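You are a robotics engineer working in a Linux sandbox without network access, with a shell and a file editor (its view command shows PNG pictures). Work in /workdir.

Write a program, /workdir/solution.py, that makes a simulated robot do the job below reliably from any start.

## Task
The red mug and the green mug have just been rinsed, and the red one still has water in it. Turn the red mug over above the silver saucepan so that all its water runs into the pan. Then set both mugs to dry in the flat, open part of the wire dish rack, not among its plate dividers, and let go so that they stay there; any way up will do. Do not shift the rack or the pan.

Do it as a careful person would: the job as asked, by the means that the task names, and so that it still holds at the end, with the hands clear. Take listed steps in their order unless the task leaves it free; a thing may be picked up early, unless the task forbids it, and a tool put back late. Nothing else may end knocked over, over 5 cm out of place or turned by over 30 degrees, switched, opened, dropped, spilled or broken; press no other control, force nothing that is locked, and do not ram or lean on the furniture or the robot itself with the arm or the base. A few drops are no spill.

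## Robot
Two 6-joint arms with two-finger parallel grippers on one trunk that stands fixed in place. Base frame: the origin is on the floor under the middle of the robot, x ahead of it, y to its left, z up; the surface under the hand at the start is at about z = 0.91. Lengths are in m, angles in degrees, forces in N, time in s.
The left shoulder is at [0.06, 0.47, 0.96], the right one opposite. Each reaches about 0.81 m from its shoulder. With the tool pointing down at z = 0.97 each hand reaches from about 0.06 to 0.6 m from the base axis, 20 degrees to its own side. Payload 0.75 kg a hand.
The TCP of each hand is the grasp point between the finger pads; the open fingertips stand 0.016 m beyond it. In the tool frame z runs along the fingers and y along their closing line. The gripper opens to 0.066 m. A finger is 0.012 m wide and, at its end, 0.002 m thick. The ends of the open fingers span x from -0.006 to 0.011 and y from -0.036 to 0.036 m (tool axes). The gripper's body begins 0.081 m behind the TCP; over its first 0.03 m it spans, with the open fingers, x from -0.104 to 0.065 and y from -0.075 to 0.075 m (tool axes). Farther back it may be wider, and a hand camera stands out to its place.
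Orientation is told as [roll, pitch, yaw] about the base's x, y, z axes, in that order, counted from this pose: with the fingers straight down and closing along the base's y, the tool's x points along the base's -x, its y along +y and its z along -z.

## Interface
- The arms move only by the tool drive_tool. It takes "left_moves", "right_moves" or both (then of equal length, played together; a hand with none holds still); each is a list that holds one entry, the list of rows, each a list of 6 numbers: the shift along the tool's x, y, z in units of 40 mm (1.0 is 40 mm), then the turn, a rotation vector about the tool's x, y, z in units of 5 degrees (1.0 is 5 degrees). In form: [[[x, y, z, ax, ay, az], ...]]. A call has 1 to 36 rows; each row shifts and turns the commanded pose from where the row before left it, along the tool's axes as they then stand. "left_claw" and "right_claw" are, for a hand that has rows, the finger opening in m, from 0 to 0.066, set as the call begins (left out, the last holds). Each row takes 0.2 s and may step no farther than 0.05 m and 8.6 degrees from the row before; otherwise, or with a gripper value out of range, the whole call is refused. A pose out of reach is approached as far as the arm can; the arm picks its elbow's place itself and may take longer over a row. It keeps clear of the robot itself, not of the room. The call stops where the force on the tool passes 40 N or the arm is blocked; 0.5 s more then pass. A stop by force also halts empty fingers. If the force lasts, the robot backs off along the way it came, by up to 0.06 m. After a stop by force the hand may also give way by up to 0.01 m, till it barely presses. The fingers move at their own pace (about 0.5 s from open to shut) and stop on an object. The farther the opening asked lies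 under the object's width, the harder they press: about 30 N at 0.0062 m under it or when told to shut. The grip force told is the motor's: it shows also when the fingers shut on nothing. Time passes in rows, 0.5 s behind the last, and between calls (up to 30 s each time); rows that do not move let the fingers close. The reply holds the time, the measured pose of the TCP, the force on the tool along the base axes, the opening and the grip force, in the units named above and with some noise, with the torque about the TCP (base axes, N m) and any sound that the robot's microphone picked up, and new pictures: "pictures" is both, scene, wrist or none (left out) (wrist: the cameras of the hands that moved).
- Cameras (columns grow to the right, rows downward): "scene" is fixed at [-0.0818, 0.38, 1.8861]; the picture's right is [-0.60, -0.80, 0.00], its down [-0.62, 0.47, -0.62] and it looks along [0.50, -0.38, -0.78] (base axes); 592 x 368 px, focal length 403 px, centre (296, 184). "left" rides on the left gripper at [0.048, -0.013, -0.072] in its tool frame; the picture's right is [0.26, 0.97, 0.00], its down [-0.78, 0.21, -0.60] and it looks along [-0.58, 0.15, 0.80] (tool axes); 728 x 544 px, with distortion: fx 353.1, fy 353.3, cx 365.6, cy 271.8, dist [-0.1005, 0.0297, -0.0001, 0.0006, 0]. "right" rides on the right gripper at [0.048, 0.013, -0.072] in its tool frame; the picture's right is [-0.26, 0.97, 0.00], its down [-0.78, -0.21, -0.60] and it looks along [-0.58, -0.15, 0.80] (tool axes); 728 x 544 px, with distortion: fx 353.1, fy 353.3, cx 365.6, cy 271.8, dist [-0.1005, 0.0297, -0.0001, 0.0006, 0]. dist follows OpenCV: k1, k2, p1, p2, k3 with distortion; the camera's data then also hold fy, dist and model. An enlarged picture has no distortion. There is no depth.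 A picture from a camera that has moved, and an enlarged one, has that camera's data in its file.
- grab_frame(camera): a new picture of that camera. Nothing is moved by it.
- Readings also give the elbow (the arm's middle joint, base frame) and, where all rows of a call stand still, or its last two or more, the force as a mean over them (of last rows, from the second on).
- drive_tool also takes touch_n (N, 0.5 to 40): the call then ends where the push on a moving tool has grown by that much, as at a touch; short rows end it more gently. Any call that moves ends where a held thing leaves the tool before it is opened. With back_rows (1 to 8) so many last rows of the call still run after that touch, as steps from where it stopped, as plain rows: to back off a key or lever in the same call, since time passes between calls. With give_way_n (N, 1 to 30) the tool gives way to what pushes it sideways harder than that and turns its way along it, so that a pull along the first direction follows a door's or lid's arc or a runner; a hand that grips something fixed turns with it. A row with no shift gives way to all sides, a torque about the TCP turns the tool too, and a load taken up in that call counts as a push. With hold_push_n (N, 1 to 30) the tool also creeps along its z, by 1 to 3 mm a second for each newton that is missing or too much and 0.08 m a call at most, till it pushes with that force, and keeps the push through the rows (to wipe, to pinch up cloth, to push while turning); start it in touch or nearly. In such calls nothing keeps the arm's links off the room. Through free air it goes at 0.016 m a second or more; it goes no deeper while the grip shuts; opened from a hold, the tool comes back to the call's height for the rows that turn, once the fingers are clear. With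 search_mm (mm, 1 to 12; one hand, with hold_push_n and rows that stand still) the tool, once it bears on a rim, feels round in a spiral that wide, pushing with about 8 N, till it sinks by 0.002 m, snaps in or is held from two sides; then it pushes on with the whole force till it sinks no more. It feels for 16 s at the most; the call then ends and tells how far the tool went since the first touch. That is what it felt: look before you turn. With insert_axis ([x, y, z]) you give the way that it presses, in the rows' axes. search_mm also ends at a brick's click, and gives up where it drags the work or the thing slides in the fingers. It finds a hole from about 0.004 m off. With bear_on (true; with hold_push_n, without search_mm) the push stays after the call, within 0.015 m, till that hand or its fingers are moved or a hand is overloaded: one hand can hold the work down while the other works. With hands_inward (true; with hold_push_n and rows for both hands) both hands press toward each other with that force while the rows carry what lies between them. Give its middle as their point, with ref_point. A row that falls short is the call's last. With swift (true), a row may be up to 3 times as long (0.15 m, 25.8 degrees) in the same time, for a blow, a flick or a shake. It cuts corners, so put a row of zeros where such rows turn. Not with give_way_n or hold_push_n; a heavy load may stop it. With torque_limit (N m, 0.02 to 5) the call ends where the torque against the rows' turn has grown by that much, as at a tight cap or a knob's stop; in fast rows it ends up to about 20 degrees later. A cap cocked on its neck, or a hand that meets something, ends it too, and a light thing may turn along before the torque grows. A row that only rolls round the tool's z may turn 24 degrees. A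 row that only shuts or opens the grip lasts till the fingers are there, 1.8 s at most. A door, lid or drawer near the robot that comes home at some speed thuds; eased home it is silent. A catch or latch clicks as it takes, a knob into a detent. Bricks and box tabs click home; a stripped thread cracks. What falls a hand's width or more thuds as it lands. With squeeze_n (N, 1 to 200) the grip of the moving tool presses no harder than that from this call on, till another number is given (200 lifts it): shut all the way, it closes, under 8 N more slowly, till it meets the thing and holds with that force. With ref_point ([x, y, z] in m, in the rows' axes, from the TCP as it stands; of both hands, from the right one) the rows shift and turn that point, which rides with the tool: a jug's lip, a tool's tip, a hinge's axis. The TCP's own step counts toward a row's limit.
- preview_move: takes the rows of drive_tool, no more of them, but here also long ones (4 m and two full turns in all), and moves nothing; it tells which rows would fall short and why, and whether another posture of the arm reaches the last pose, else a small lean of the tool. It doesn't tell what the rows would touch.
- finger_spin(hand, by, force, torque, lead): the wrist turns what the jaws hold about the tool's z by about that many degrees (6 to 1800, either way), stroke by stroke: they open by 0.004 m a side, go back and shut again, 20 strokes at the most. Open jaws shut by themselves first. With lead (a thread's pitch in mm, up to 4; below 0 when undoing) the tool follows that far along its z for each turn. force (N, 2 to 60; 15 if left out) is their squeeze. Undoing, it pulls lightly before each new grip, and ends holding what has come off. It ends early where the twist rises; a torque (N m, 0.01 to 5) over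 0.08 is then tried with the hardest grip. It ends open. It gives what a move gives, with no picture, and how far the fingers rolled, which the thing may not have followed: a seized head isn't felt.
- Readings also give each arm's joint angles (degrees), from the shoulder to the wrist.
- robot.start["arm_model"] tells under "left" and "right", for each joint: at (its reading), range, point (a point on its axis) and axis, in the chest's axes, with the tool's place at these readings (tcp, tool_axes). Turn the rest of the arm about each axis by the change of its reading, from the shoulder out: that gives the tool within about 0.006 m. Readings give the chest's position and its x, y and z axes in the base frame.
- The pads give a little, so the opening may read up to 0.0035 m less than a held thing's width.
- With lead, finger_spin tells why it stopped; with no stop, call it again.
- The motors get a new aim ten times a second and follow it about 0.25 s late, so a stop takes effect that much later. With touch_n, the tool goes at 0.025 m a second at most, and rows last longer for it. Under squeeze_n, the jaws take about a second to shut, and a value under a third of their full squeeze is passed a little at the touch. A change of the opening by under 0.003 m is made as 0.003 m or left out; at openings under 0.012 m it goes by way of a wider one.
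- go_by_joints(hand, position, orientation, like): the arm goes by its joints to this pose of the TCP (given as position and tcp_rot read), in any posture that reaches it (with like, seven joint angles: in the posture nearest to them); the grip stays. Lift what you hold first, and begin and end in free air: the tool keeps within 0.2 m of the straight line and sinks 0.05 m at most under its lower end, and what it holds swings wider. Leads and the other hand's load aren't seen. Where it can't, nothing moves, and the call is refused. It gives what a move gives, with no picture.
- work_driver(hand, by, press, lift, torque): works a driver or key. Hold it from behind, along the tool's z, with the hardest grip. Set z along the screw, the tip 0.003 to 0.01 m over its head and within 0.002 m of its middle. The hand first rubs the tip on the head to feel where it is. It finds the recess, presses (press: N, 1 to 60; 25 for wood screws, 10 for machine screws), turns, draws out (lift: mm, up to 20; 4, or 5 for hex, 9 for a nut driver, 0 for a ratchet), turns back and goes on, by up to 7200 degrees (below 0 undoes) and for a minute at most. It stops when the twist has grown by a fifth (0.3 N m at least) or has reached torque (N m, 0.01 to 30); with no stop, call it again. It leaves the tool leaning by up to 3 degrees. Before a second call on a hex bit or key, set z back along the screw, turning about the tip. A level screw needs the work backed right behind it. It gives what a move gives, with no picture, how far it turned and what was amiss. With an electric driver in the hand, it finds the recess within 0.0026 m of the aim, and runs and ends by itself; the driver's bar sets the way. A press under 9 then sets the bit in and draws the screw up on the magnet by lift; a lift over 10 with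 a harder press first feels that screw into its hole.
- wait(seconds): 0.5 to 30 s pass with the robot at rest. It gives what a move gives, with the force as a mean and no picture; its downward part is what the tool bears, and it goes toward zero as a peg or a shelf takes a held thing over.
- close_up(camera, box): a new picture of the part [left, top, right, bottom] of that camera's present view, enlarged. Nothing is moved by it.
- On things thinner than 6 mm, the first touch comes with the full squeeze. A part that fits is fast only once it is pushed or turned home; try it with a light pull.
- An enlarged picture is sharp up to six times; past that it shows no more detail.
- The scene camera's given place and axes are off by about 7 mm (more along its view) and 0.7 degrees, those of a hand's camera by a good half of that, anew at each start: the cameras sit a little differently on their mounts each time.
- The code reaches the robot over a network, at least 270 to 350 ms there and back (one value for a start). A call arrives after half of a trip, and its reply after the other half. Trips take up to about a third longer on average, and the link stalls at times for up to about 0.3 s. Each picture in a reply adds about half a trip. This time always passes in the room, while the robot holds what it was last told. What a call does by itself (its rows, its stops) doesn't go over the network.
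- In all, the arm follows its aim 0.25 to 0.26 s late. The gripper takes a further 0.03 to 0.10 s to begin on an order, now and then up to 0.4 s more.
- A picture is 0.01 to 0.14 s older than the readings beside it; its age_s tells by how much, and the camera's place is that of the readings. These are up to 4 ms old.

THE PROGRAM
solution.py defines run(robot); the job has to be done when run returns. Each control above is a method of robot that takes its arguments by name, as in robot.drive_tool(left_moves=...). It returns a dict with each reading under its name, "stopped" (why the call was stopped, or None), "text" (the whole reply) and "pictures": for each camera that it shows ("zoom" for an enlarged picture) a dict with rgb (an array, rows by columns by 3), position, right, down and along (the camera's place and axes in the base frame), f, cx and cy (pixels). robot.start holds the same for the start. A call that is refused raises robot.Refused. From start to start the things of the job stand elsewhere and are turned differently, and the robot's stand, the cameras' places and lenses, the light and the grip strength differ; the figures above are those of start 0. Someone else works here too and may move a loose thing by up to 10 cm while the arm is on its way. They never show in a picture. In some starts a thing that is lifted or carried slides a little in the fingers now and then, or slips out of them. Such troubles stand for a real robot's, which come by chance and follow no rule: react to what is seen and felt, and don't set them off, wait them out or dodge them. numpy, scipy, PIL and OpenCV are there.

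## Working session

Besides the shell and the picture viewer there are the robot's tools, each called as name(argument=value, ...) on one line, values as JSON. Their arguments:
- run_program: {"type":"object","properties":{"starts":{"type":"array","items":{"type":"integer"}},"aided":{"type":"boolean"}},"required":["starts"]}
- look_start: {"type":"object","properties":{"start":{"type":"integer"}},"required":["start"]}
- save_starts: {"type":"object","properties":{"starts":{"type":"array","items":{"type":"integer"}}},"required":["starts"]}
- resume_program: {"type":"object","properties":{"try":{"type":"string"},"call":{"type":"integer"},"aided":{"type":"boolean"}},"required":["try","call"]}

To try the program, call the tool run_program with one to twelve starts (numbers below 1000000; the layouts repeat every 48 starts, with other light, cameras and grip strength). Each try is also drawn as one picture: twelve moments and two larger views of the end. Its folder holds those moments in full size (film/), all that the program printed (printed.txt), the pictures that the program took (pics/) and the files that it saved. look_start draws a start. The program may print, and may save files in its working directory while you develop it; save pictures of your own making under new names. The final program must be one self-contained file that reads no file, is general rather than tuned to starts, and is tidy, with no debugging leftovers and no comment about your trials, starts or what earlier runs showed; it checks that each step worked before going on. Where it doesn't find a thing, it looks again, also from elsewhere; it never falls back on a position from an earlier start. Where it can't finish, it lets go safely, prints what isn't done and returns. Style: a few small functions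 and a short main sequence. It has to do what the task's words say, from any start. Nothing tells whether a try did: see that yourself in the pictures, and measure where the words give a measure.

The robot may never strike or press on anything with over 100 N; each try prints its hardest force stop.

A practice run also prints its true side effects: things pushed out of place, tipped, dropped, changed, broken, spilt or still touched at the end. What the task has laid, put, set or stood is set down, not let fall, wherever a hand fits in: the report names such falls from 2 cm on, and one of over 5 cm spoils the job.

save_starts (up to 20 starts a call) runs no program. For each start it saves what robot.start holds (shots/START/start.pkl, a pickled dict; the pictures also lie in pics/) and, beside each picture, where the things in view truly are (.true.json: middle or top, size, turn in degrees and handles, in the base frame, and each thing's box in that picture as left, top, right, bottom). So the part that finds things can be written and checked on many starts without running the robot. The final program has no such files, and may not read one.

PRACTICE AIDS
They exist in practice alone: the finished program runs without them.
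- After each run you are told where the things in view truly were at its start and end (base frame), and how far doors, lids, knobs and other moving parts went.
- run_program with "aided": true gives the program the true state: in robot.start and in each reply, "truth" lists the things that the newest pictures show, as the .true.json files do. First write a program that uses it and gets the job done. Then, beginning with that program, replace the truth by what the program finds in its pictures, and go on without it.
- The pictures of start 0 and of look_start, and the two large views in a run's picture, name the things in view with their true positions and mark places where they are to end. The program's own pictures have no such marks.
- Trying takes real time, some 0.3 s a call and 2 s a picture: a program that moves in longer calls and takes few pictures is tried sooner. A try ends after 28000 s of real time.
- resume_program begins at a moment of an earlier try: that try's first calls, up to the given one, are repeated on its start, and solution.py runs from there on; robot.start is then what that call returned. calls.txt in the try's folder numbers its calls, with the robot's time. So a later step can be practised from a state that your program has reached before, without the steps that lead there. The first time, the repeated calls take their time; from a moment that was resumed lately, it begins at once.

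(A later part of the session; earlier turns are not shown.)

View /workdir/v/g.png

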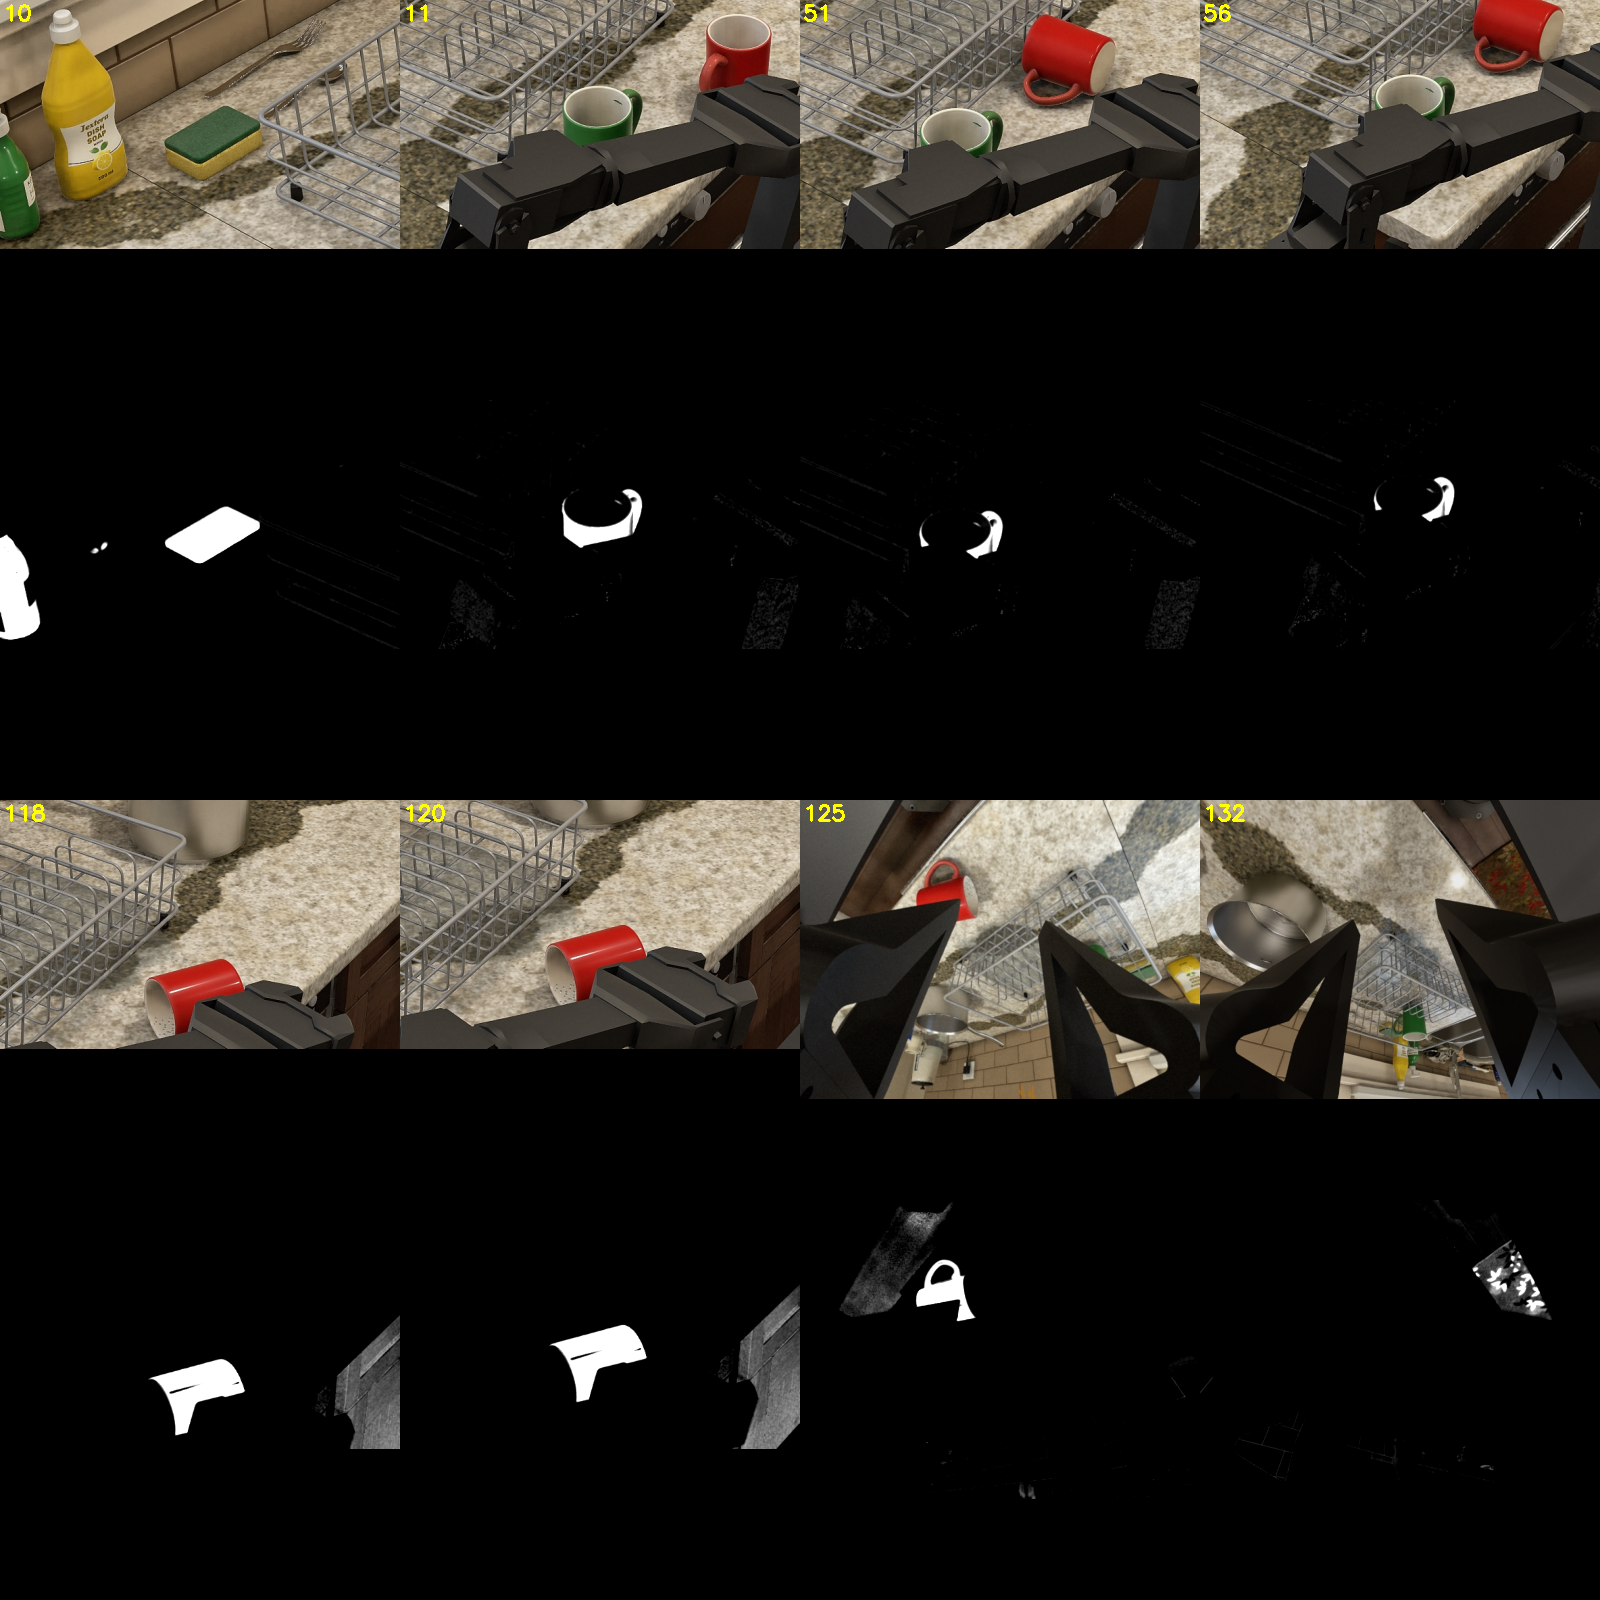

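```bash
cd /workdir; ls; wc -l src/*.py; cat src/a_geometry.py src/b_vision.py
```

```text
dev
montage.py
old
pics
runs
shots
solution.py
src
start0
v
  121 src/a_geometry.py
  321 src/b_vision.py
  155 src/c_arm.py
  199 src/d_plan.py
  113 src/e_kitchen.py
  211 src/f_job.py
 1120 total
"""Empty the red mug into the saucepan, then stand the red and the green mug in the dish rack.

Poses are 4 x 4 matrices in the base frame; lengths are in metres and angles in degrees.
"""
from collections import namedtuple
from functools import partial

import cv2
import numpy as np
from scipy.ndimage import distance_transform_edt, map_coordinates
from scipy.spatial.transform import Rotation

RED, GREEN, PAN, RACK = "red mug", "green mug", "saucepan", "dish rack"
COUNTER = 0.91
MUG_R, MUG_H, MUG_WALL = 0.039, 0.095, 0.004
PAN_R, PAN_H = 0.09, 0.105
RACK_FLOOR, RACK_FLAT = 0.024, -0.08

inv, norm, random = np.linalg.inv, np.linalg.norm, np.random.default_rng(0)


class Setback(Exception):
    """A step went wrong; a new attempt may put it right."""


# ---------------------------------------------------------------- geometry

def shift(x=0.0, y=0.0, z=0.0):
    pose = np.tile(np.eye(4), np.broadcast(x, y, z).shape + (1, 1))
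    pose[..., 0, 3], pose[..., 1, 3], pose[..., 2, 3] = x, y, z
    return pose


def turn(axis, angle):
    i, j = {"x": (1, 2), "y": (2, 0), "z": (0, 1)}[axis]
    angle = np.radians(angle)
    pose = np.tile(np.eye(4), np.shape(angle) + (1, 1))
    pose[..., i, i] = pose[..., j, j] = np.cos(angle)
    pose[..., j, i], pose[..., i, j] = np.sin(angle), -np.sin(angle)
    return pose


def twist(step):
    """The pose for a shift and a rotation vector in radians."""
    pose = shift(*step.T[:3])
    pose[..., :3, :3] = Rotation.from_rotvec(step[..., 3:]).as_matrix()
    return pose


def untwist(pose):
    return np.r_[pose[:3, 3], Rotation.from_matrix(pose[:3, :3]).as_rotvec()]


def apply(pose, points):
    return np.asarray(points) @ np.swapaxes(pose[..., :3, :3], -1, -2) + pose[..., None, :3, 3]


def heading(pose):
    return np.degrees(np.arctan2(pose[..., 1, 0], pose[..., 0, 0]))


def tilt(pose):
    return np.degrees(np.arccos(np.clip(pose[..., 2, 2], -1, 1)))


def fallen(pose):
    return tilt(pose) > 25


def middle_height(lean):
    """How high the middle of a mug is when it rests with this tilt."""
    return MUG_R * np.sin(np.radians(lean)) + MUG_H / 2 * np.abs(np.cos(np.radians(lean)))


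def upright(x, y, yaw=0.0, z=COUNTER):
    return shift(x, y, z) @ turn("z", yaw)


def turned_like(pose, model):
    """The pose, turned about its z till its x points as the model's does."""
    return pose @ turn("z", heading(inv(pose) @ model))


def apart(a, b):
    """The distance between two places, seen from above."""
    return norm((a - b)[..., :2, 3], axis=-1)


def wrap(angle):
    return (angle + 180) % 360 - 180


def ring(radius, z, angles):
    angles = np.radians(angles)
    return np.stack(np.broadcast_arrays(radius * np.cos(angles), radius * np.sin(angles), z), -1)


def segment(a, b, spacing):
    return np.linspace(a, b, int(np.linalg.norm(np.subtract(b, a)) / spacing) + 2)


def breed(cost, bounds, count):
    """Search the box `bounds` for the row of least cost by breeding the best trials."""
    low, high = np.array(bounds, float).T
    trials = random.uniform(low, high, (4 * count, len(low)))
    for spread in np.geomspace(0.2, 0.01, 12):
        best = trials[np.argsort(cost(trials))[:60]]
        trials = np.tile(best, (count // 60, 1))
        trials[60:] = np.clip(trials[60:] + spread * (high - low) * random.normal(size=trials[60:].shape), low, high)
    return best[0]


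def peaks(poses, scores, count, spacing):
    """The best rated poses, each at least `spacing` from the others."""
    best = []
    for _ in range(count):
        best.append(poses[scores.argmax()])
        scores = np.where(apart(poses, best[-1]) < spacing, -1, scores)
    return best


# ---------------------------------------------------------------- pictures

class View:
    """A picture together with the camera that took it."""

    def __init__(self, picture, offset=0.0):
        self.rgb = picture["rgb"].astype(np.float32)
        self.eye = np.add(picture["position"], offset)
        self.axes = np.array([picture["right"], picture["down"], picture["along"]])
        self.pose = np.vstack([np.c_[self.axes.T, self.eye], [0, 0, 0, 1]])
        self.focal = np.array([picture["f"], picture.get("fy", picture["f"])])
        self.middle = np.array([picture["cx"], picture["cy"]]) - 0.5
        self.dist = picture.get("dist", np.zeros(5))

    def project(self, points):
        ray = (points - self.eye) @ self.axes.T
        flat = ray[..., :2] / np.maximum(ray[..., 2:], 1e-3)
        r2 = np.minimum((flat ** 2).sum(-1, keepdims=True), 4)
        return self.middle + self.focal * flat * (1 + self.dist[0] * r2 + self.dist[1] * r2 ** 2)

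    def shows(self, points):
        pixels = self.project(points)
        return ((pixels >= 0) & (pixels < self.rgb.shape[1::-1])).all(-1)

    def sample(self, image, points):
        return lookup(image, self.project(points))

    def scale(self, pose):
        """Pixels per metre at that place."""
        return self.focal[0] / norm(pose[:3, 3] - self.eye)


def lookup(image, pixels, outside="constant"):
    return map_coordinates(image, [pixels[..., 1], pixels[..., 0]], order=1, mode=outside)


def blur(image, sigma):
    return cv2.GaussianBlur(image, (0, 0), sigma)


def floor_grid(near, span, step):
    """Points around the pose `near` and at its height, rows along y and columns along x."""
    offsets = np.arange(-span, span + step / 2, step)
    return near[:3, 3] + np.stack(np.broadcast_arrays(offsets, offsets[:, None], 0.0), -1)


def fit_outline(view, respond, outline, pose, slack, reaches):
    """Move `pose` till its outline lies on the picture's features.

    outline(eye) gives points, their tangents and a point on the inner side of each, in the thing's
    frame; respond(pixels) rates the pixels of short lines across the outline; slack is how far the
    pose is expected to be off (x, y, z, then degrees about them). Returns the pose, and how much of
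    the outline was matched and how much lies in the picture, as summed pixels per metre at its points.
    """
    prior, weight = pose, 1 / np.r_[slack[:3], np.radians(slack[3:])] ** 2
    for reach in reaches:
        points, tangents, inner = outline(apply(inv(pose), view.eye)[0])
        seen = view.shows(apply(pose, points))
        points, tangents, inner = points[seen], tangents[seen], inner[seen]
        if len(points) < 10:
            return prior, 0, len(points)
        pixels = view.project(apply(pose, points))
        along = (view.project(apply(pose, points + 1e-4 * tangents)) - pixels) / 1e-4
        across = along[:, ::-1] * [1, -1] / (norm(along, axis=1, keepdims=True) + 1e-9)
        across *= np.where(((view.project(apply(pose, inner)) - pixels) * across).sum(1) < 0, -1, 1)[:, None]
        steps = np.arange(-reach, reach + 0.1, 0.25)
        response = respond(pixels[:, None] + steps[:, None] * across[:, None], across[:, None])
        best = (response * (1 - 0.3 * (steps / reach) ** 2)).argmax(1)
        offset, strength = steps[best], np.clip(response[np.arange(len(best)), best], 0, 1)
        strength = strength * (np.abs(offset) < reach) * (strength > 0.3)
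        slopes = np.stack([((view.project(apply(pose @ twist(1e-5 * axis), points)) - pixels) * across).sum(1) / 1e-5
                           for axis in np.eye(6)], 1)
        step, drift = np.zeros(6), untwist(inv(prior) @ pose)
        for width in np.geomspace(reach, max(reach / 4, 0.7), 5):
            trust = 0.1 * strength / (1 + ((offset - slopes @ step) / width) ** 2) ** 2
            step = np.linalg.solve(slopes.T * trust @ slopes + np.diag(weight), slopes.T @ (trust * offset) - weight * drift)
        pose = pose @ twist(step)
    matched = (strength > 0) & (np.abs(offset - slopes @ step) < max(1.5, reach / 2))
    return pose, norm(along[matched], axis=1).sum(), norm(along, axis=1).sum()


def onto_plane(view, pose, height, level):
    """Slide a pose along the line of sight till it rests on `level`; `height` is its best seen height."""
    ray = apply(pose, [0, 0, height])[0] - view.eye
    lean = 0 if not fallen(pose) else 90 if abs(tilt(pose) - 90) < 12 else tilt(pose)
    level += middle_height(lean) + (height - MUG_H / 2) * np.cos(np.radians(lean))
    x, y, z = view.eye + ray * (level - view.eye[2]) / ray[2]
    return turned_like(upright(x, y, heading(pose @ turn("y", -90)), z) @ turn("y", lean) @ shift(z=-height), pose)


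# ---------------------------------------------------------------- mugs

HANDLE = np.array([[0.040, 0, 0.079], [0.050, 0, 0.081], [0.060, 0, 0.079], [0.068, 0, 0.072], [0.072, 0, 0.063],
                   [0.072, 0, 0.053], [0.068, 0, 0.043], [0.060, 0, 0.034], [0.050, 0, 0.028], [0.040, 0, 0.025]])
LIP, RIM, SOLE, FOOT = (0.0372, 0.0948), (0.0387, 0.094), (0.034, 0.0), (0.038, 0.004)  # radius and height


def glaze(view, name):
    """How much each pixel looks like the mug's outside, from 0 to 1."""
    r, g, b = np.moveaxis(blur(view.rgb, 0.7), 2, 0)
    if name == RED:
        return np.clip(((r - np.maximum(g, b)) / (r + g + 25) - 0.10) / 0.22, 0, 1)
    return np.clip(((g - np.maximum(r, b)) / (r + g + 25) + 0.01) / 0.11, 0, 1)


def mug_outline(eye):
    facing = np.degrees(np.arctan2(eye[1], eye[0]))
    half = np.degrees(np.arccos(min(1, MUG_R / np.hypot(*eye[:2]))))
    near, far = facing + np.arange(8 - half, half - 8, 5), facing + np.arange(half + 5, 355 - half, 5)
    arcs = []
    for pale, edge, inward in ((LIP, RIM, -0.005), (SOLE, FOOT, 0.005)):
        facing_us = (pale[1] - eye[2]) * inward > 0
        arcs += [(*pale, np.arange(0, 360, 4), 0.002, 0), (*edge, far, -0.002, 0)] if facing_us else [(*edge, near, 0, inward)]
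    curves = [[ring(radius, z, angles), ring(1, 0, angles + 90), ring(radius + out, z + up, angles)]
              for radius, z, angles, out, up in arcs]
    heights = np.linspace(0.01, MUG_H - 0.005, 28)
    for angle in (facing - half, facing + half) if half > 20 else ():
        curves.append([ring(MUG_R, heights, angle), ring(0, 1 + 0 * heights, angle), ring(MUG_R - 0.005, heights, angle)])
    return [np.vstack(part) for part in zip(*curves)]


def fit_mug(view, name, starts, slack):
    """The best fit of the mug's outline from these starts, and the share of that outline that is found."""
    image, scale = glaze(view, name), view.scale(starts[0] @ shift(z=MUG_H))
    reaches = [max(2.5, scale * metres) for metres in (0.008, 0.006, 0.004, 0.003, 0.002, 0.0015, 0.001, 0.001)]

    def respond(pixels, across):
        return (lookup(image, pixels + across, "nearest") - lookup(image, pixels - across, "nearest")) / 0.6

    fits = [fit_outline(view, respond, mug_outline, start, slack, reaches) for start in starts]
    pose, matched, total = max(fits, key=lambda fit: fit[1])
    return pose, matched / max(total, 100 * scale)


def search_mug(view, near, span, name):
    """Poses around `near`, and how much each shows a coloured wall under a pale opening."""
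    image, light = glaze(view, name), view.rgb.min(2)
    grid = floor_grid(near, span, 0.005).reshape(-1, 3)
    toward = view.eye - grid
    poses = shift(*grid.T) @ turn("z", np.degrees(np.arctan2(toward[:, 1], toward[:, 0])))
    wall = np.vstack([ring(MUG_R, z, np.arange(-50, 51, 25)) for z in (0.03, 0.055, 0.075, 0.088)])
    opening = ring(0.024, MUG_H, np.arange(0, 360, 45))
    beside = np.vstack([ring(MUG_R + 0.012, z, [-90, 90]) for z in (0.04, 0.065, 0.09)])
    wall, opening, beside = (apply(poses, part) for part in (wall, opening, beside))
    coloured = view.sample(image, wall).sum(1) / np.maximum(view.shows(wall).sum(1), 12)
    pale = (np.clip(view.sample(light, opening) / 50, 0, 1) * (1 - view.sample(image, opening))).mean(1)
    return poses, coloured * pale * (1 - view.sample(image, beside).mean(1))


def flipped(mug):
    return mug @ shift(z=MUG_H) @ turn("x", 180)


def search_fallen(view, near, span, name):
    """The lying or leaning pose in which the mug's wall covers most of its colour, both ways round."""
    image, wall = glaze(view, name), ring(MUG_R, np.linspace(0.003, 0.092, 12)[:, None], np.arange(0, 360, 15)).reshape(-1, 3)

    def poses(trials):
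        x, y, yaw, lean = trials.T
        return upright(x, y, yaw, COUNTER + middle_height(lean)) @ turn("y", lean) @ shift(z=-MUG_H / 2)

    def cost(trials):
        sight = apply(inv(poses(trials)), [view.eye]) - wall
        facing = np.maximum((sight * wall)[..., :2].sum(-1) / norm(sight, axis=-1), 0)
        return (facing * (0.5 - view.sample(image, apply(poses(trials), wall)))).sum(-1)

    pose = poses(breed(cost, [(at - span, at + span) for at in near[:2, 3]] + [(-180, 180), (30, 90)], 480))
    return [pose, flipped(pose)]


def aim_handle(view, name, pose, known):
    """Turn a mug's pose about its axis so that x points to the handle; in doubt, as in `known`. Returns the match too."""
    image, lit = glaze(view, name), (view.rgb.max(2) > 45).astype(np.float32)
    yaws = np.arange(0, 360, 2.0)
    bar = np.vstack([segment(a, b, 0.004) + [0, side, 0] for a, b in zip(HANDLE, HANDLE[1:]) for side in (-0.004, 0.004)])
    points = apply(turn("z", yaws), bar)
    sight = apply(inv(pose), view.eye)[0] - points
    line = points + np.arange(-0.12, 0.12, 0.005)[:, None, None, None] * sight / norm(sight, axis=-1, keepdims=True)
    free = ((norm(line[..., :2], axis=-1) > MUG_R + 0.002) | (np.abs(line[..., 2] - MUG_H / 2) > MUG_H / 2 + 0.002)).all(0)
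    points = apply(pose, points.reshape(-1, 3)).reshape(points.shape)
    coloured = view.sample(image, points)
    score = ((coloured - 0.4 * np.maximum(coloured, view.sample(lit, points))) * free).mean(1)
    score = np.convolve(np.r_[score[-2:], score, score[:2]], np.ones(5) / 5, "valid")
    poses = pose @ turn("z", yaws)
    score += 0.01 * (poses * known)[:, :3, :3].sum((1, 2))
    return poses[score.argmax()], score.max()


def locate_mug(view, near, span, name):
    """The mug's pose, standing or fallen, with x toward its handle; None if it isn't there."""
    fit = partial(fit_mug, view, name, slack=[0.02, 0.02, 0.02, 3, 3, 0.01])
    pose, share = fit([*peaks(*search_mug(view, near, span, name), 4, 0.02), near, *search_fallen(view, near, span, name)])
    if share < 0.25:
        return None
    ways, shares = zip((pose, share), *[fit([flipped(pose)])] if fallen(pose) else [])
    poses, matches = zip(*(aim_handle(view, name, way, near) for way in ways))
    return poses[np.add(shares, matches).argmax()]


# ---------------------------------------------------------------- saucepan

PAN_HANDLE = segment([0.10, 0, 0.098], [0.25, 0, 0.128], 0.01)


def edge_field(view, near):
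    """The cosine and sine of twice the gradient's direction; 0 where there is no clear edge."""
    sigma = max(0.6, 0.001 * view.scale(near))
    gy, gx = np.gradient(blur(np.log(view.rgb.mean(2) + 15), sigma) * sigma / 0.02)
    cosine, sine, energy = (blur(part, max(0.6, 0.002 * view.scale(near))) for part in (gx ** 2 - gy ** 2, 2 * gx * gy, gx ** 2 + gy ** 2))
    return cosine / (1 + energy), sine / (1 + energy)


def edge_match(view, field, points, tangents):
    """From 1 where the picture has an edge along the tangent to -1 where it has one across it."""
    pixels = view.project(points)
    along = view.project(points + 1e-3 * tangents) - pixels
    twice = 2 * np.arctan2(along[..., 1], along[..., 0])
    return -lookup(field[0], pixels) * np.cos(twice) - lookup(field[1], pixels) * np.sin(twice)


def search_pan(view, near, span):
    """Poses around `near`, and how much each shows a colourless round rim of the pan's size."""
    field, angles = edge_field(view, near), np.arange(0, 360, 7.5)
    grid = floor_grid(near, span, 0.004).reshape(-1, 1, 3)
    rim = edge_match(view, field, grid + ring(PAN_R - 0.0025, PAN_H, angles), ring(1, 0, angles + 90))
    chroma = (view.rgb.max(2) - view.rgb.min(2)) / (view.rgb.max(2) + 20)
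    tinted = view.sample(chroma, grid + ring(0.06, PAN_H, angles[::4])).mean(1)
    return shift(*grid[:, 0].T), rim.mean(1) - np.maximum(tinted - 0.25, 0)


def locate_pan(view, near, span):
    """The pan's pose, with x toward its handle; None if it isn't there."""
    poses, scores = search_pan(view, near, span)
    poses = poses[scores.argmax()] @ turn("z", np.arange(0, 360, 1.0))
    bar = np.vstack([PAN_HANDLE + [0, y, 0] for y in np.linspace(-0.009, 0.009, 7)])
    match = edge_match(view, edge_field(view, near), apply(poses, bar), poses[:, None, :3, 0])
    return poses[match.mean(1).argmax()] if scores.max() > 0.58 else None


# ---------------------------------------------------------------- dish rack
# Its frame: x along the long side, y from the flat part toward the plate dividers.

def rack_wires():
    wires = []
    for x, y, z in ((0.206, 0.1565, 0.122), (0.204, 0.1555, 0.0735), (0.200, 0.151, 0.022)):
        wires += [([0.025 - x, s * y, z], [x - 0.025, s * y, z]) for s in (-1, 1)]
        wires += [([s * x, 0.025 - y, z], [s * x, y - 0.025, z]) for s in (-1, 1)]
    wires += [([x, -0.135, 0.022], [x, 0.135, 0.022]) for x in (*np.linspace(-0.1735, 0.0945, 10), 0.144, 0.1735)]
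    wires += [([-0.19, y, 0.0195], [0.19, y, 0.0195]) for y in (-0.0875, -0.003, 0.0995)]
    wires += [([x, 0.012, 0.097], [x, 0.088, 0.097]) for x in np.linspace(-0.167, 0.101, 10)]
    return np.array(wires)


def wire_points(spacing):
    runs = [segment(a, b, spacing) for a, b in rack_wires()]
    return np.vstack(runs), np.vstack([np.tile((run[-1] - run[0]) / norm(run[-1] - run[0]), (len(run), 1)) for run in runs])


def wire_field(view, near):
    """Thin lines that are greyer than the warm counter around them, from -1 to 1."""
    sigma = max(0.7, 0.0015 * view.scale(near))
    cool = (view.rgb[..., 2] - view.rgb[..., 0]) / (view.rgb[..., 2] + view.rgb[..., 0] + 20)
    line = blur(cool, sigma) - blur(cool, 2.5 * sigma)
    return np.tanh(line / np.sqrt(blur(line ** 2, 6 * sigma) + 0.003 ** 2))


def search_rack(view, near, span):
    """Poses around `near`, each with the yaw at which the wires match best, and that match."""
    step, margin = 0.003, 88
    image, points = wire_field(view, near), wire_points(step)[0]
    grid = floor_grid(near, span + margin * step, step)
    layers = np.round(points[:, 2] / 0.01)
    plans = {layer: view.sample(image, grid + [0, 0, points[layers == layer, 2].mean()]) for layer in set(layers)}
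    best, best_yaw = -1.0, 0.0
    for yaw in np.arange(0, 360, 1.5):
        cells = np.round(apply(turn("z", yaw), points) / step).astype(int) + margin
        score = 0
        for layer, plan in plans.items():
            stencil = np.zeros((2 * margin + 1,) * 2, np.float32)
            stencil[cells[layers == layer, 1], cells[layers == layer, 0]] = 1 / len(points)
            score = score + cv2.matchTemplate(plan, stencil, cv2.TM_CCORR)
        best, best_yaw = np.maximum(score, best), np.where(score > best, yaw, best_yaw)
    x, y, z = grid[margin:-margin, margin:-margin].reshape(-1, 3).T
    return upright(x, y, best_yaw.ravel(), z), best.ravel()


def fit_rack(view, starts):
    """The best fit from these starts, or from a wire or half a turn beside it. Returns its match and pose."""
    image, (points, tangents) = wire_field(view, starts[0]), wire_points(0.008)
    reaches = [max(2, view.scale(starts[0]) * metres) for metres in (0.008, 0.006, 0.005, 0.004, 0.003, 0.003)]
    best = -1, None
    for _ in range(5):
        before = best[0]
        for start in starts:
            pose = fit_outline(view, lambda pixels, _: lookup(image, pixels), lambda _: (points, tangents, points),
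                               start, [0.025, 0.025, 0.025, 2, 2, 2], reaches)[0]
            wires = apply(pose, points)
            match = view.sample(image, wires).sum() / max(view.shows(wires).sum(), 0.6 * len(points))
            best = (match, pose) if match > best[0] else best
        if best[0] < before + 0.01:
            break
        starts = [*best[1] @ shift([-0.06, -0.03, 0, 0.03, 0.06]), *best[1] @ turn("z", 180) @ shift([0, 0.012])]
    return best


def locate_rack(view, near, span):
    """The rack's pose; None if it isn't there."""
    match, pose = fit_rack(view, peaks(*search_rack(view, near, span), 8, 0.012))
    return pose if match > 0.48 else None


def track_rack(view, rack):
    """Where a hand's camera, which may point several degrees beside its readings, sees the rack; None if nowhere."""
    image, points = blur(wire_field(view, rack), 1.5), wire_points(0.02)[0]

    def poses(steps):
        return shift(*view.eye) @ twist(steps) @ shift(*-view.eye) @ rack

    step = breed(lambda steps: -view.sample(image, apply(poses(steps), points)).mean(1), [(-0.035, 0.035)] * 3 + [(-0.11, 0.11)] * 3, 1800)
    match, pose = fit_rack(view, [poses(step)])
    return pose if match > 0.42 else None
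```

```bash
cd /workdir; cat src/c_arm.py src/d_plan.py
```

```text
# ---------------------------------------------------------------- arms
# Joints: base yaw, upper arm and forearm from the vertical, forearm roll, wrist bend, tool roll.
# Moving things are sets of balls (x, y, z, radius).

UPPER_ARM, FOREARM, HAND = 0.3059, 0.300, 0.1997
DOWN = turn("y", 180)
JOINT_ENDS = np.array([174, 180, 360, 174, 125, 174])
ROW_UNITS = np.repeat([0.04, np.radians(5)], 3)
CARRY_HEIGHT = 0.155
HAND_BALLS = np.array(
    [(0, side * y, z, r) for side in (-1, 1)
     for y, z, r in ((0.019, 0.009, 0.008), (0.022, -0.01, 0.013), (0.027, -0.033, 0.02), (0.03, -0.058, 0.027))]
    + [(0.005, y, -0.089, 0.028) for y in (-0.058, -0.02, 0.02, 0.058)]
    + [(0.054, -0.015, -0.085, 0.018), (0.054, 0.015, -0.085, 0.018), (-0.065, 0, -0.12, 0.03), (-0.095, 0, -0.12, 0.032),
       (0, 0, -0.14, 0.04), (0, 0, -0.2, 0.045)])
MUG_BALLS = np.array([(*point, 0.004) for z in (0.004, MUG_H - 0.004) for point in ring(0.035, z, np.arange(0, 360, 30))]
                     + [(0, 0, z, MUG_R) for z in (0.039, 0.056)] + [(*point, 0.007) for point in HANDLE[1:-1:2]])


def headroom(poses, balls):
    """The height of the lowest ball over the counter."""
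    return (apply(poses, balls[:, :3])[..., 2] - balls[:, 3]).min(-1) - COUNTER


def forward(shoulder, joints):
    yaw, upper, fore, roll, bend, spin = np.moveaxis(joints, -1, 0)
    elbow = shift(*shoulder) @ turn("z", yaw) @ turn("y", upper) @ shift(z=UPPER_ARM) @ turn("y", fore - upper)
    return elbow @ shift(z=FOREARM) @ turn("z", roll) @ turn("y", bend) @ turn("z", spin) @ shift(z=HAND)


def inverse(shoulder, tool):
    """Joints for tool poses, and how far each is from the nearest limit (below 0: out of reach)."""
    x, y, z = np.moveaxis(tool[..., :3, 3] - HAND * tool[..., :3, 2] - shoulder, -1, 0)
    out, far = np.hypot(x, y), np.sqrt(x * x + y * y + z * z)

    def corner(a, b, opposite):
        return np.degrees(np.arccos(np.clip((a * a + b * b - opposite ** 2) / (2 * a * b), -1, 1)))

    yaw = np.degrees(np.arctan2(y, x))
    upper = np.degrees(np.arctan2(out, z)) - corner(UPPER_ARM, far, FOREARM)
    elbow = 180 - corner(UPPER_ARM, FOREARM, far)
    wrist = turn("y", -upper - elbow) @ turn("z", -yaw) @ tool
    roll = np.degrees(np.arctan2(wrist[..., 1, 2], wrist[..., 0, 2]))
    spin = np.degrees(np.arctan2(wrist[..., 2, 1], -wrist[..., 2, 0]))
    bend = tilt(wrist)
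    short = 300 * np.maximum(far - UPPER_ARM - FOREARM, 0)
    room = np.min([110 - np.abs(yaw), upper + 35, 78 - upper, (elbow - 10 - short) / 2, 140 - elbow,
                   172 - np.abs(roll), 172 - np.abs(spin), bend - 10, 124 - bend], 0)
    return np.stack([yaw, upper, upper + elbow, roll, bend, spin], -1), room


def between(a, b, metres, degrees):
    """Poses from a (left out) straight to b, in steps no longer than these."""
    step = untwist(inv(a) @ b)
    count = max(1, int(np.ceil(max(norm(step[:3]) / metres, np.degrees(norm(step[3:])) / degrees))))
    return [a @ twist(step * (i + 1) / count) for i in range(count)]


class Arm:
    """`goal` is where the tool should be, `aim` what the soft joints are told for that, `tool` where it is.

    `load` names the mug in the hand, and `grasp` the tool's pose in that mug's frame.
    """

    def __init__(self, robot, side):
        self.robot, self.side, self.load, self.grasp = robot, side, None, None
        self.offset, self.bias = np.zeros(3), np.zeros(6)
        self.shoulder = np.add(robot.start["arm_model"][side]["point"][1], robot.start["chest position"])
        self.read(robot.start)
        self.goal = self.aim = self.tool
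        self.mount = inv(self.tool) @ View(robot.start["pictures"][side]).pose
        self.aside = self.joints(self.tool) + [np.copysign(80, self.shoulder[1]), 0, 0, 0, 0, 0]

    def read(self, reply):
        self.reply, self.width = reply, reply[self.side + "_gripper_width"]
        roll, pitch, yaw = reply[self.side + "_tcp_rot"]
        place = shift(*reply[self.side + "_position"] + self.offset)
        self.tool = place @ turn("z", yaw) @ turn("y", pitch) @ turn("x", roll) @ DOWN

    def correct(self, error):
        """Shift all that the arm knows of its own place."""
        self.offset, self.shoulder = self.offset + error, self.shoulder + error
        self.goal, self.aim, self.tool = shift(*error) @ [self.goal, self.aim, self.tool]

    def joints(self, poses):
        return inverse(self.shoulder, np.asarray(poses))[0]

    def onward(self, poses):
        """The rest of a path, after the pose nearest to the tool."""
        nearest = norm((poses - self.tool) * [HAND, HAND, HAND, 1], axis=(1, 2)).argmin()
        return poses[min(nearest + 1, len(poses) - 1):]

    def drive(self, poses, metres, degrees, **options):
        """One run through the poses. Returns why it fell short, or None."""
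        path, joints = [self.aim], np.unwrap(self.joints([self.aim, *poses]), period=360, axis=0)[1:] + self.bias
        for pose in forward(self.shoulder, np.clip(joints, -JOINT_ENDS, JOINT_ENDS)):
            path += between(path[-1], pose, metres, degrees)
        rows = [(untwist(inv(a) @ b) / ROW_UNITS).tolist() for a, b in zip(path, path[1:])]
        for first in range(0, len(rows), 36):
            self.read(self.robot.drive_tool(**{self.side + "_moves": [rows[first:first + 36]]}, **options))
            self.aim = self.tool
            if self.reply["stopped"]:
                return self.reply["stopped"]
            if "out of reach" in self.reply["text"]:
                position, turned, like = (self.reply[self.side + key] for key in ("_position", "_tcp_rot", "_joint angles"))
                self.read(self.robot.go_by_joints(hand=self.side, position=position, orientation=turned, like=like))
                return "a pose is out of reach"
        self.aim = path[-1]

    def follow(self, poses, metres=0.03, degrees=6.0, claw=None):
        """Drive through the poses. A nearly straight arm misjudges force and reach, so there it tries again."""
        for _ in range(6):
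            stop = self.drive(poses, metres, degrees, **({} if claw is None else {self.side + "_claw": claw}))
            self.goal = self.tool if stop else poses[-1]
            if self.load and (self.width < 0.0015 or "left the tool" in str(stop)):
                self.load = None
                raise Setback("the mug is not in the fingers")
            if not stop:
                return
            if self.reply["stopped"] and np.diff(self.joints(self.tool))[1] > 50:
                break
            poses = self.onward(np.asarray(poses))
        raise Setback(stop)

    def trim(self):
        """Learn from the tool's lag how much the joints sag."""
        self.bias = np.clip(self.bias + 0.8 * (self.joints(self.goal) - self.joints(self.tool)), -6, 6)

    def settle(self, tolerance):
        for _ in range(3):
            if norm(self.goal[:3, 3] - self.tool[:3, 3]) > tolerance:
                self.trim()
                self.follow([self.goal] * 2)

    def swing(self, target, claw=None):
        """Go joint by joint, above everything on the counter and without swaying a held mug."""
        a, b = self.joints([self.goal, target])
        poses = forward(self.shoulder, np.linspace(a, b, int(np.abs(b - a).max() / 4) + 2))
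        if self.load and not fallen(self.goal @ inv(self.grasp)):
            axes = poses[:, :3, :3] @ self.grasp[2, :3]
            for pose, axis, wanted in zip(poses, axes, np.linspace(axes[0], axes[-1], len(axes))):
                wrist = pose[:3, 3] - HAND * pose[:3, 2]
                pose[:3, :3] = Rotation.align_vectors([wanted], [axis])[0].as_matrix() @ pose[:3, :3]
                pose[:3, 3] = wrist + HAND * pose[:3, 2]
        room = np.minimum(headroom(poses, HAND_BALLS), headroom(poses @ inv(self.grasp), MUG_BALLS) if self.load else 1)
        self.follow([*shift(z=np.maximum(CARRY_HEIGHT - room, 0)) @ poses, target], claw=claw)

    def park(self):
        if not self.load and np.abs(self.joints(self.goal) - self.aside).max() > 5:
            self.swing(forward(self.shoulder, self.aside))

    def look(self):
        return View(self.robot.grab_frame(camera=self.side)["pictures"][self.side], self.offset)


# ---------------------------------------------------------------- planning
# A plan is rated by its margins (0 is the limit, 1 is comfortable) and a cost. Standing things are solid under their top.

CELL, CORNER = 0.005, np.array([0.1, -0.6, COUNTER])


def top_surface(name):
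    if name == RACK:
        dividers = np.vstack([segment([-0.167, y, 0.099], [0.101, y, 0.099], 0.003) for y in np.arange(-0.003, 0.1, 0.003)])
        return np.vstack([dividers, wire_points(0.003)[0] + [0, 0, 0.002]])
    radius, height, handle = (PAN_R, PAN_H, PAN_HANDLE) if name == PAN else (MUG_R, MUG_H, HANDLE)
    profile = np.vstack([segment([0, 0, height], [radius, 0, height], 0.003), segment([radius, 0, height], [radius, 0, 0], 0.003)])
    body = apply(turn("z", np.arange(0, 360, 2)), profile).reshape(-1, 3)
    bar = [segment(a, b, 0.003) + [0.004, y, 0.005] for a, b in zip(handle, handle[1:]) for y in np.linspace(-0.008, 0.008, 5)]
    return np.vstack([body, *bar])


def distance_field(places, but):
    """The distance to the nearest thing but one, on a grid over the counter; below 0 inside them."""
    top = np.zeros((190, 240))
    for name in places.keys() - {but}:
        points = apply(places[name], top_surface(name)) - CORNER
        points = points[points[:, 2] > RACK_FLOOR + 0.01]
        cells = np.clip(np.round(points[:, :2] / CELL).astype(int), 0, np.array(top.shape) - 1)
        np.maximum.at(top, tuple(cells.T), points[:, 2])
    solid = np.arange(50) * CELL < top[..., None]
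    return (distance_transform_edt(~solid) - distance_transform_edt(solid)) * CELL


def gap(field, poses, balls):
    cells = np.moveaxis((apply(poses, balls[:, :3]) - CORNER) / CELL, -1, 0)
    return (map_coordinates(field, cells, order=1, mode="nearest") - balls[:, 3]).min(-1)


def optimise(rate, bounds, count, needed=0.0):
    """The best parameters within `bounds`; None if they don't keep the `needed` margin."""
    def judge(trials):
        margins, cost = rate(*trials.T[..., None])
        least = np.stack([margin.min(1) for margin in margins], 1)
        return np.where(least > 0, np.exp(-2 * np.abs(least)), 3 - 8 * least).sum(1) + cost[:, 0], least

    best = breed(lambda trials: judge(trials)[0], bounds, count)
    return best if judge(best[None])[1].min() > needed else None


def reach_margins(arm, tools):
    joints, room = inverse(arm.shoulder, tools)
    return [room / 10, (60 - np.abs(np.diff(joints, axis=-2)).max(-1)) / 20]


def moving_margins(arm, field, tools, mugs):
    """The hand keeps clear of everything, and the mug comes no nearer to things than it is."""
    hand, mug = np.minimum(gap(field, tools, HAND_BALLS), headroom(tools, HAND_BALLS)), gap(field, mugs, MUG_BALLS)
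    return reach_margins(arm, tools) + [(hand - 0.006) / 0.015, (mug - np.minimum(mug[..., :1], 0.02) + 0.01) / 0.008]


def bearing(arm, pose):
    return np.degrees(np.arctan2(pose[..., 1, 3] - arm.shoulder[1], pose[..., 0, 3] - arm.shoulder[0]))


def plan_look(arm, target, distance, aside):
    """A tool pose whose camera sees the target from above, clear of the fingers."""
    def pose(azimuth, slant, far):
        sight = shift(*target[:3, 3] + [0, 0, 0.055]) @ turn("z", bearing(arm, target) + azimuth) @ turn("y", -slant)
        return sight @ shift(z=far * distance) @ turn("y", -14) @ DOWN @ turn("z", 90) @ inv(arm.mount)

    def rate(azimuth, slant, far):
        tools = pose(azimuth, slant, far)
        margins = [inverse(arm.shoulder, tools)[1] / 10, (headroom(tools, HAND_BALLS) - CARRY_HEIGHT) / 0.02]
        return margins, ((azimuth - aside) / 30) ** 2 + ((slant - 25) / 40) ** 2 + 4 * (far - 1) ** 2

    best = optimise(rate, [(-50, 50), (15, 75), (0.8, 3)], 300)
    if best is None:
        raise Setback(f"the {arm.side} hand gets no view of that place")
    return pose(*best)


def pinch(azimuth, side, lean):
    """The tool in a mug's frame, pinching the wall at the rim and leaning along it."""
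    tip = shift(0.0002 * lean, np.sign(side) * 0.036, MUG_H - 0.028 + 0.00026 * np.abs(lean))
    return turn("z", azimuth) @ tip @ turn("y", -lean) @ DOWN @ shift(-0.0025, 0, -0.016)


def way_in(grasp):
    """Tool poses in the mug's frame, from a distance at which the camera sees the whole rim down to the pinch."""
    return shift(z=[0.03, 0.024, 0.008, 0]) @ grasp @ shift(z=[-0.065, -0.025, 0, 0])


def way_up(arm, spot, back, low_pitch=0.0, high_pitch=0.0):
    """Mug poses from a spot to carrying height; drawing back and pitching the mug keep far spots in reach."""
    rise = np.linspace(0, 1, 7)
    pitch = low_pitch + (high_pitch - low_pitch) * np.minimum(1.5 * rise, 1)
    height = (COUNTER + CARRY_HEIGHT - spot[..., 2, 3]) * rise + MUG_R * np.sin(np.radians(pitch))
    facing = upright(spot[..., 0, 3], spot[..., 1, 3], bearing(arm, spot), spot[..., 2, 3])
    return facing @ shift(-back * rise ** 2, 0, height) @ turn("y", -pitch) @ inv(facing) @ spot


class Putting:
    """Standing a held mug within ranges of x and y in `frame`, as near as may be to the place `wish`."""

    def __init__(self, arm, field, frame, ranges, wish):
        self.arm, self.field, self.frame, self.wish = arm, field, frame, wish
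        self.bounds = [*ranges, (-170, 170), (0, 0.12), (0, 12), (0, 30)]

    def path(self, grasp, x, y, azimuth, *way):
        spot = self.frame @ shift(x, y)
        yaw = bearing(self.arm, spot) + azimuth - heading(grasp @ DOWN)
        return way_up(self.arm, upright(spot[..., 0, 3], spot[..., 1, 3], yaw, spot[..., 2, 3]), *way)[..., ::-1, :, :]

    def rate(self, grasp, x, y, azimuth, back, low_pitch, high_pitch):
        mugs = self.path(grasp, x, y, azimuth, back, low_pitch, high_pitch)
        margins = [(gap(self.field, mugs, MUG_BALLS) - 0.006) / 0.01, (gap(self.field, mugs @ grasp, HAND_BALLS) - 0.006) / 0.015]
        cost = 3 * apart(mugs[:, -1:], self.wish) + 3 * back + low_pitch / 40 + high_pitch / 200
        return margins + reach_margins(self.arm, mugs @ grasp), cost


class Pouring:
    """Turning a held mug over, with its lowest lip away from the fingers and above the pan's middle."""
    bounds = [(-200, 200), (-150, 150), (0, 150), (-20, 60), (0, 0.15)]

    def __init__(self, arm, field, pan):
        self.arm, self.field, self.pan = arm, field, pan

    def path(self, grasp, azimuth, swerve, first_lip, last_lip, back):
        part = np.linspace(0, 1, 16)
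        ahead = heading(grasp @ DOWN)
        side = np.sign((turn("z", -ahead) @ grasp)[..., 1, 3])
        lip = ahead - side * (first_lip + (last_lip - first_lip) * part)
        short = back * np.interp(part, [0.1, 0.35, 0.55], [1, 0.2, 0])
        mugs = (upright(*self.pan[:2, 3], bearing(self.arm, self.pan)) @ shift(-short) @ turn("z", azimuth + swerve * part)
                @ shift(-0.01) @ turn("y", 145 * part) @ shift(-MUG_R, 0, -MUG_H) @ turn("z", -lip))
        floor = np.interp(part, [0, 0.3], [CARRY_HEIGHT, PAN_H + 0.04])
        return shift(z=np.maximum(floor - headroom(mugs, MUG_BALLS), CARRY_HEIGHT - headroom(mugs @ grasp, HAND_BALLS))) @ mugs

    def rate(self, grasp, *columns):
        mugs = self.path(grasp, *columns)
        rim = ring(MUG_R, MUG_H, np.arange(0, 360, 10))
        heights = apply(mugs[:, 4:12], rim)[..., 2]
        lips = rim[heights.argmin(-1)]
        fingers = (norm(lips - grasp[..., :3, 3], axis=-1) - 0.05) / 0.015
        handle = (norm(lips - HANDLE[0], axis=-1) - 0.018) / 0.012
        travel = np.abs(np.diff(self.arm.joints(mugs @ grasp), axis=1)).max(-1).sum(1, keepdims=True)
        drop = heights.min(-1).mean(1, keepdims=True) - COUNTER - PAN_H
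        return reach_margins(self.arm, mugs @ grasp) + [fingers, handle], 8 * drop + travel / 400 + 2 * columns[-1]


def pinch_bounds(mug):
    return [(-170, 170), (-1, 1), (-42, 42) if fallen(mug) else (0, 35)]


def rate_pinch(arm, field, mugs, azimuth, side, lean):
    """The grasp for these parameters, and its margins on the way in and while it moves the mug along `mugs`."""
    mug = mugs[..., :1, :, :]
    grasp = pinch(bearing(arm, mug) + azimuth - heading(mug), side, lean)
    from_handle = np.abs(wrap(heading(grasp @ DOWN) + np.sign(side) * (90 + lean / 3))) - 35 - np.abs(lean) / 3
    tools = np.concatenate([mug @ way_in(grasp), mugs @ grasp], -3)
    return grasp, [from_handle / 15, *moving_margins(arm, field, tools, mugs)]


def plan_grasp(mug, use):
    """A pinch that also serves the use, and how to lift; best away from the counter's edge. None if there is none."""
    def rate(azimuth, side, lean, back, pitch, *rest):
        grasp, margins = rate_pinch(use.arm, use.field, way_up(use.arm, mug, back, 0, pitch), azimuth, side, lean)
        more, cost = use.rate(grasp, *rest)
        return more + margins, cost + 3 * back + pitch / 100 + (lean / 60) ** 2 - 8 * (mug @ grasp - mug)[..., 0, 3]

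    best = optimise(rate, pinch_bounds(mug) + [(0, 0.12), (0, 20)] + use.bounds, 1500)
    return None if best is None else (rate_pinch(use.arm, use.field, mug[None], *best[:3])[0][0], *best[3:5])


def plan_drag(mug, use):
    """How open fingers astride a fallen mug can drag it to where its rim is free, within the ranges of `use`.

    Returns the tool's way down in the mug's frame and the mug's poses on the counter; None if there is no way.
    """
    middle, part = mug @ shift(z=MUG_H / 2), np.linspace(0, 1, 9)
    start = upright(*middle[:2, 3], heading(mug @ turn("y", -90)), middle[2, 3])

    def drag(x, y, yaw, flip, lean):
        tool = start @ turn("z", 180 * (flip > 0)) @ shift(z=0.02) @ turn("y", lean) @ DOWN @ shift(z=-0.016)
        slides = shift((x - start[0, 3]) * part, (y - start[1, 3]) * part) @ start @ turn("z", yaw * part) @ inv(start)
        return inv(mug) @ tool @ shift(z=[-0.1, -0.05, -0.025, 0]), slides @ mug

    def rate(x, y, yaw, flip, lean, *pinching):
        way, mugs = drag(x, y, yaw, flip, lean)
        margins = moving_margins(use.arm, use.field, np.concatenate([mug @ way, mugs @ way[:, -1:]], 1), mugs)
        margins += rate_pinch(use.arm, use.field, mugs[:, -1:], *pinching)[1]
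        return margins, (yaw / 200) ** 2 + 3 * apart(upright(x, y), start) + (lean / 40) ** 2

    best = optimise(rate, [*use.bounds[:2], (-150, 150), (-1, 1), (-30, 30), *pinch_bounds(mug)], 1500)
    return None if best is None else drag(*best[:5])


def plan_path(use, needed):
    """The held mug's poses for this use, from carrying height on. None if the grasp doesn't allow it."""
    best = optimise(partial(use.rate, use.arm.grasp), use.bounds, 600, needed)
    return None if best is None else use.path(use.arm.grasp, *best)
```

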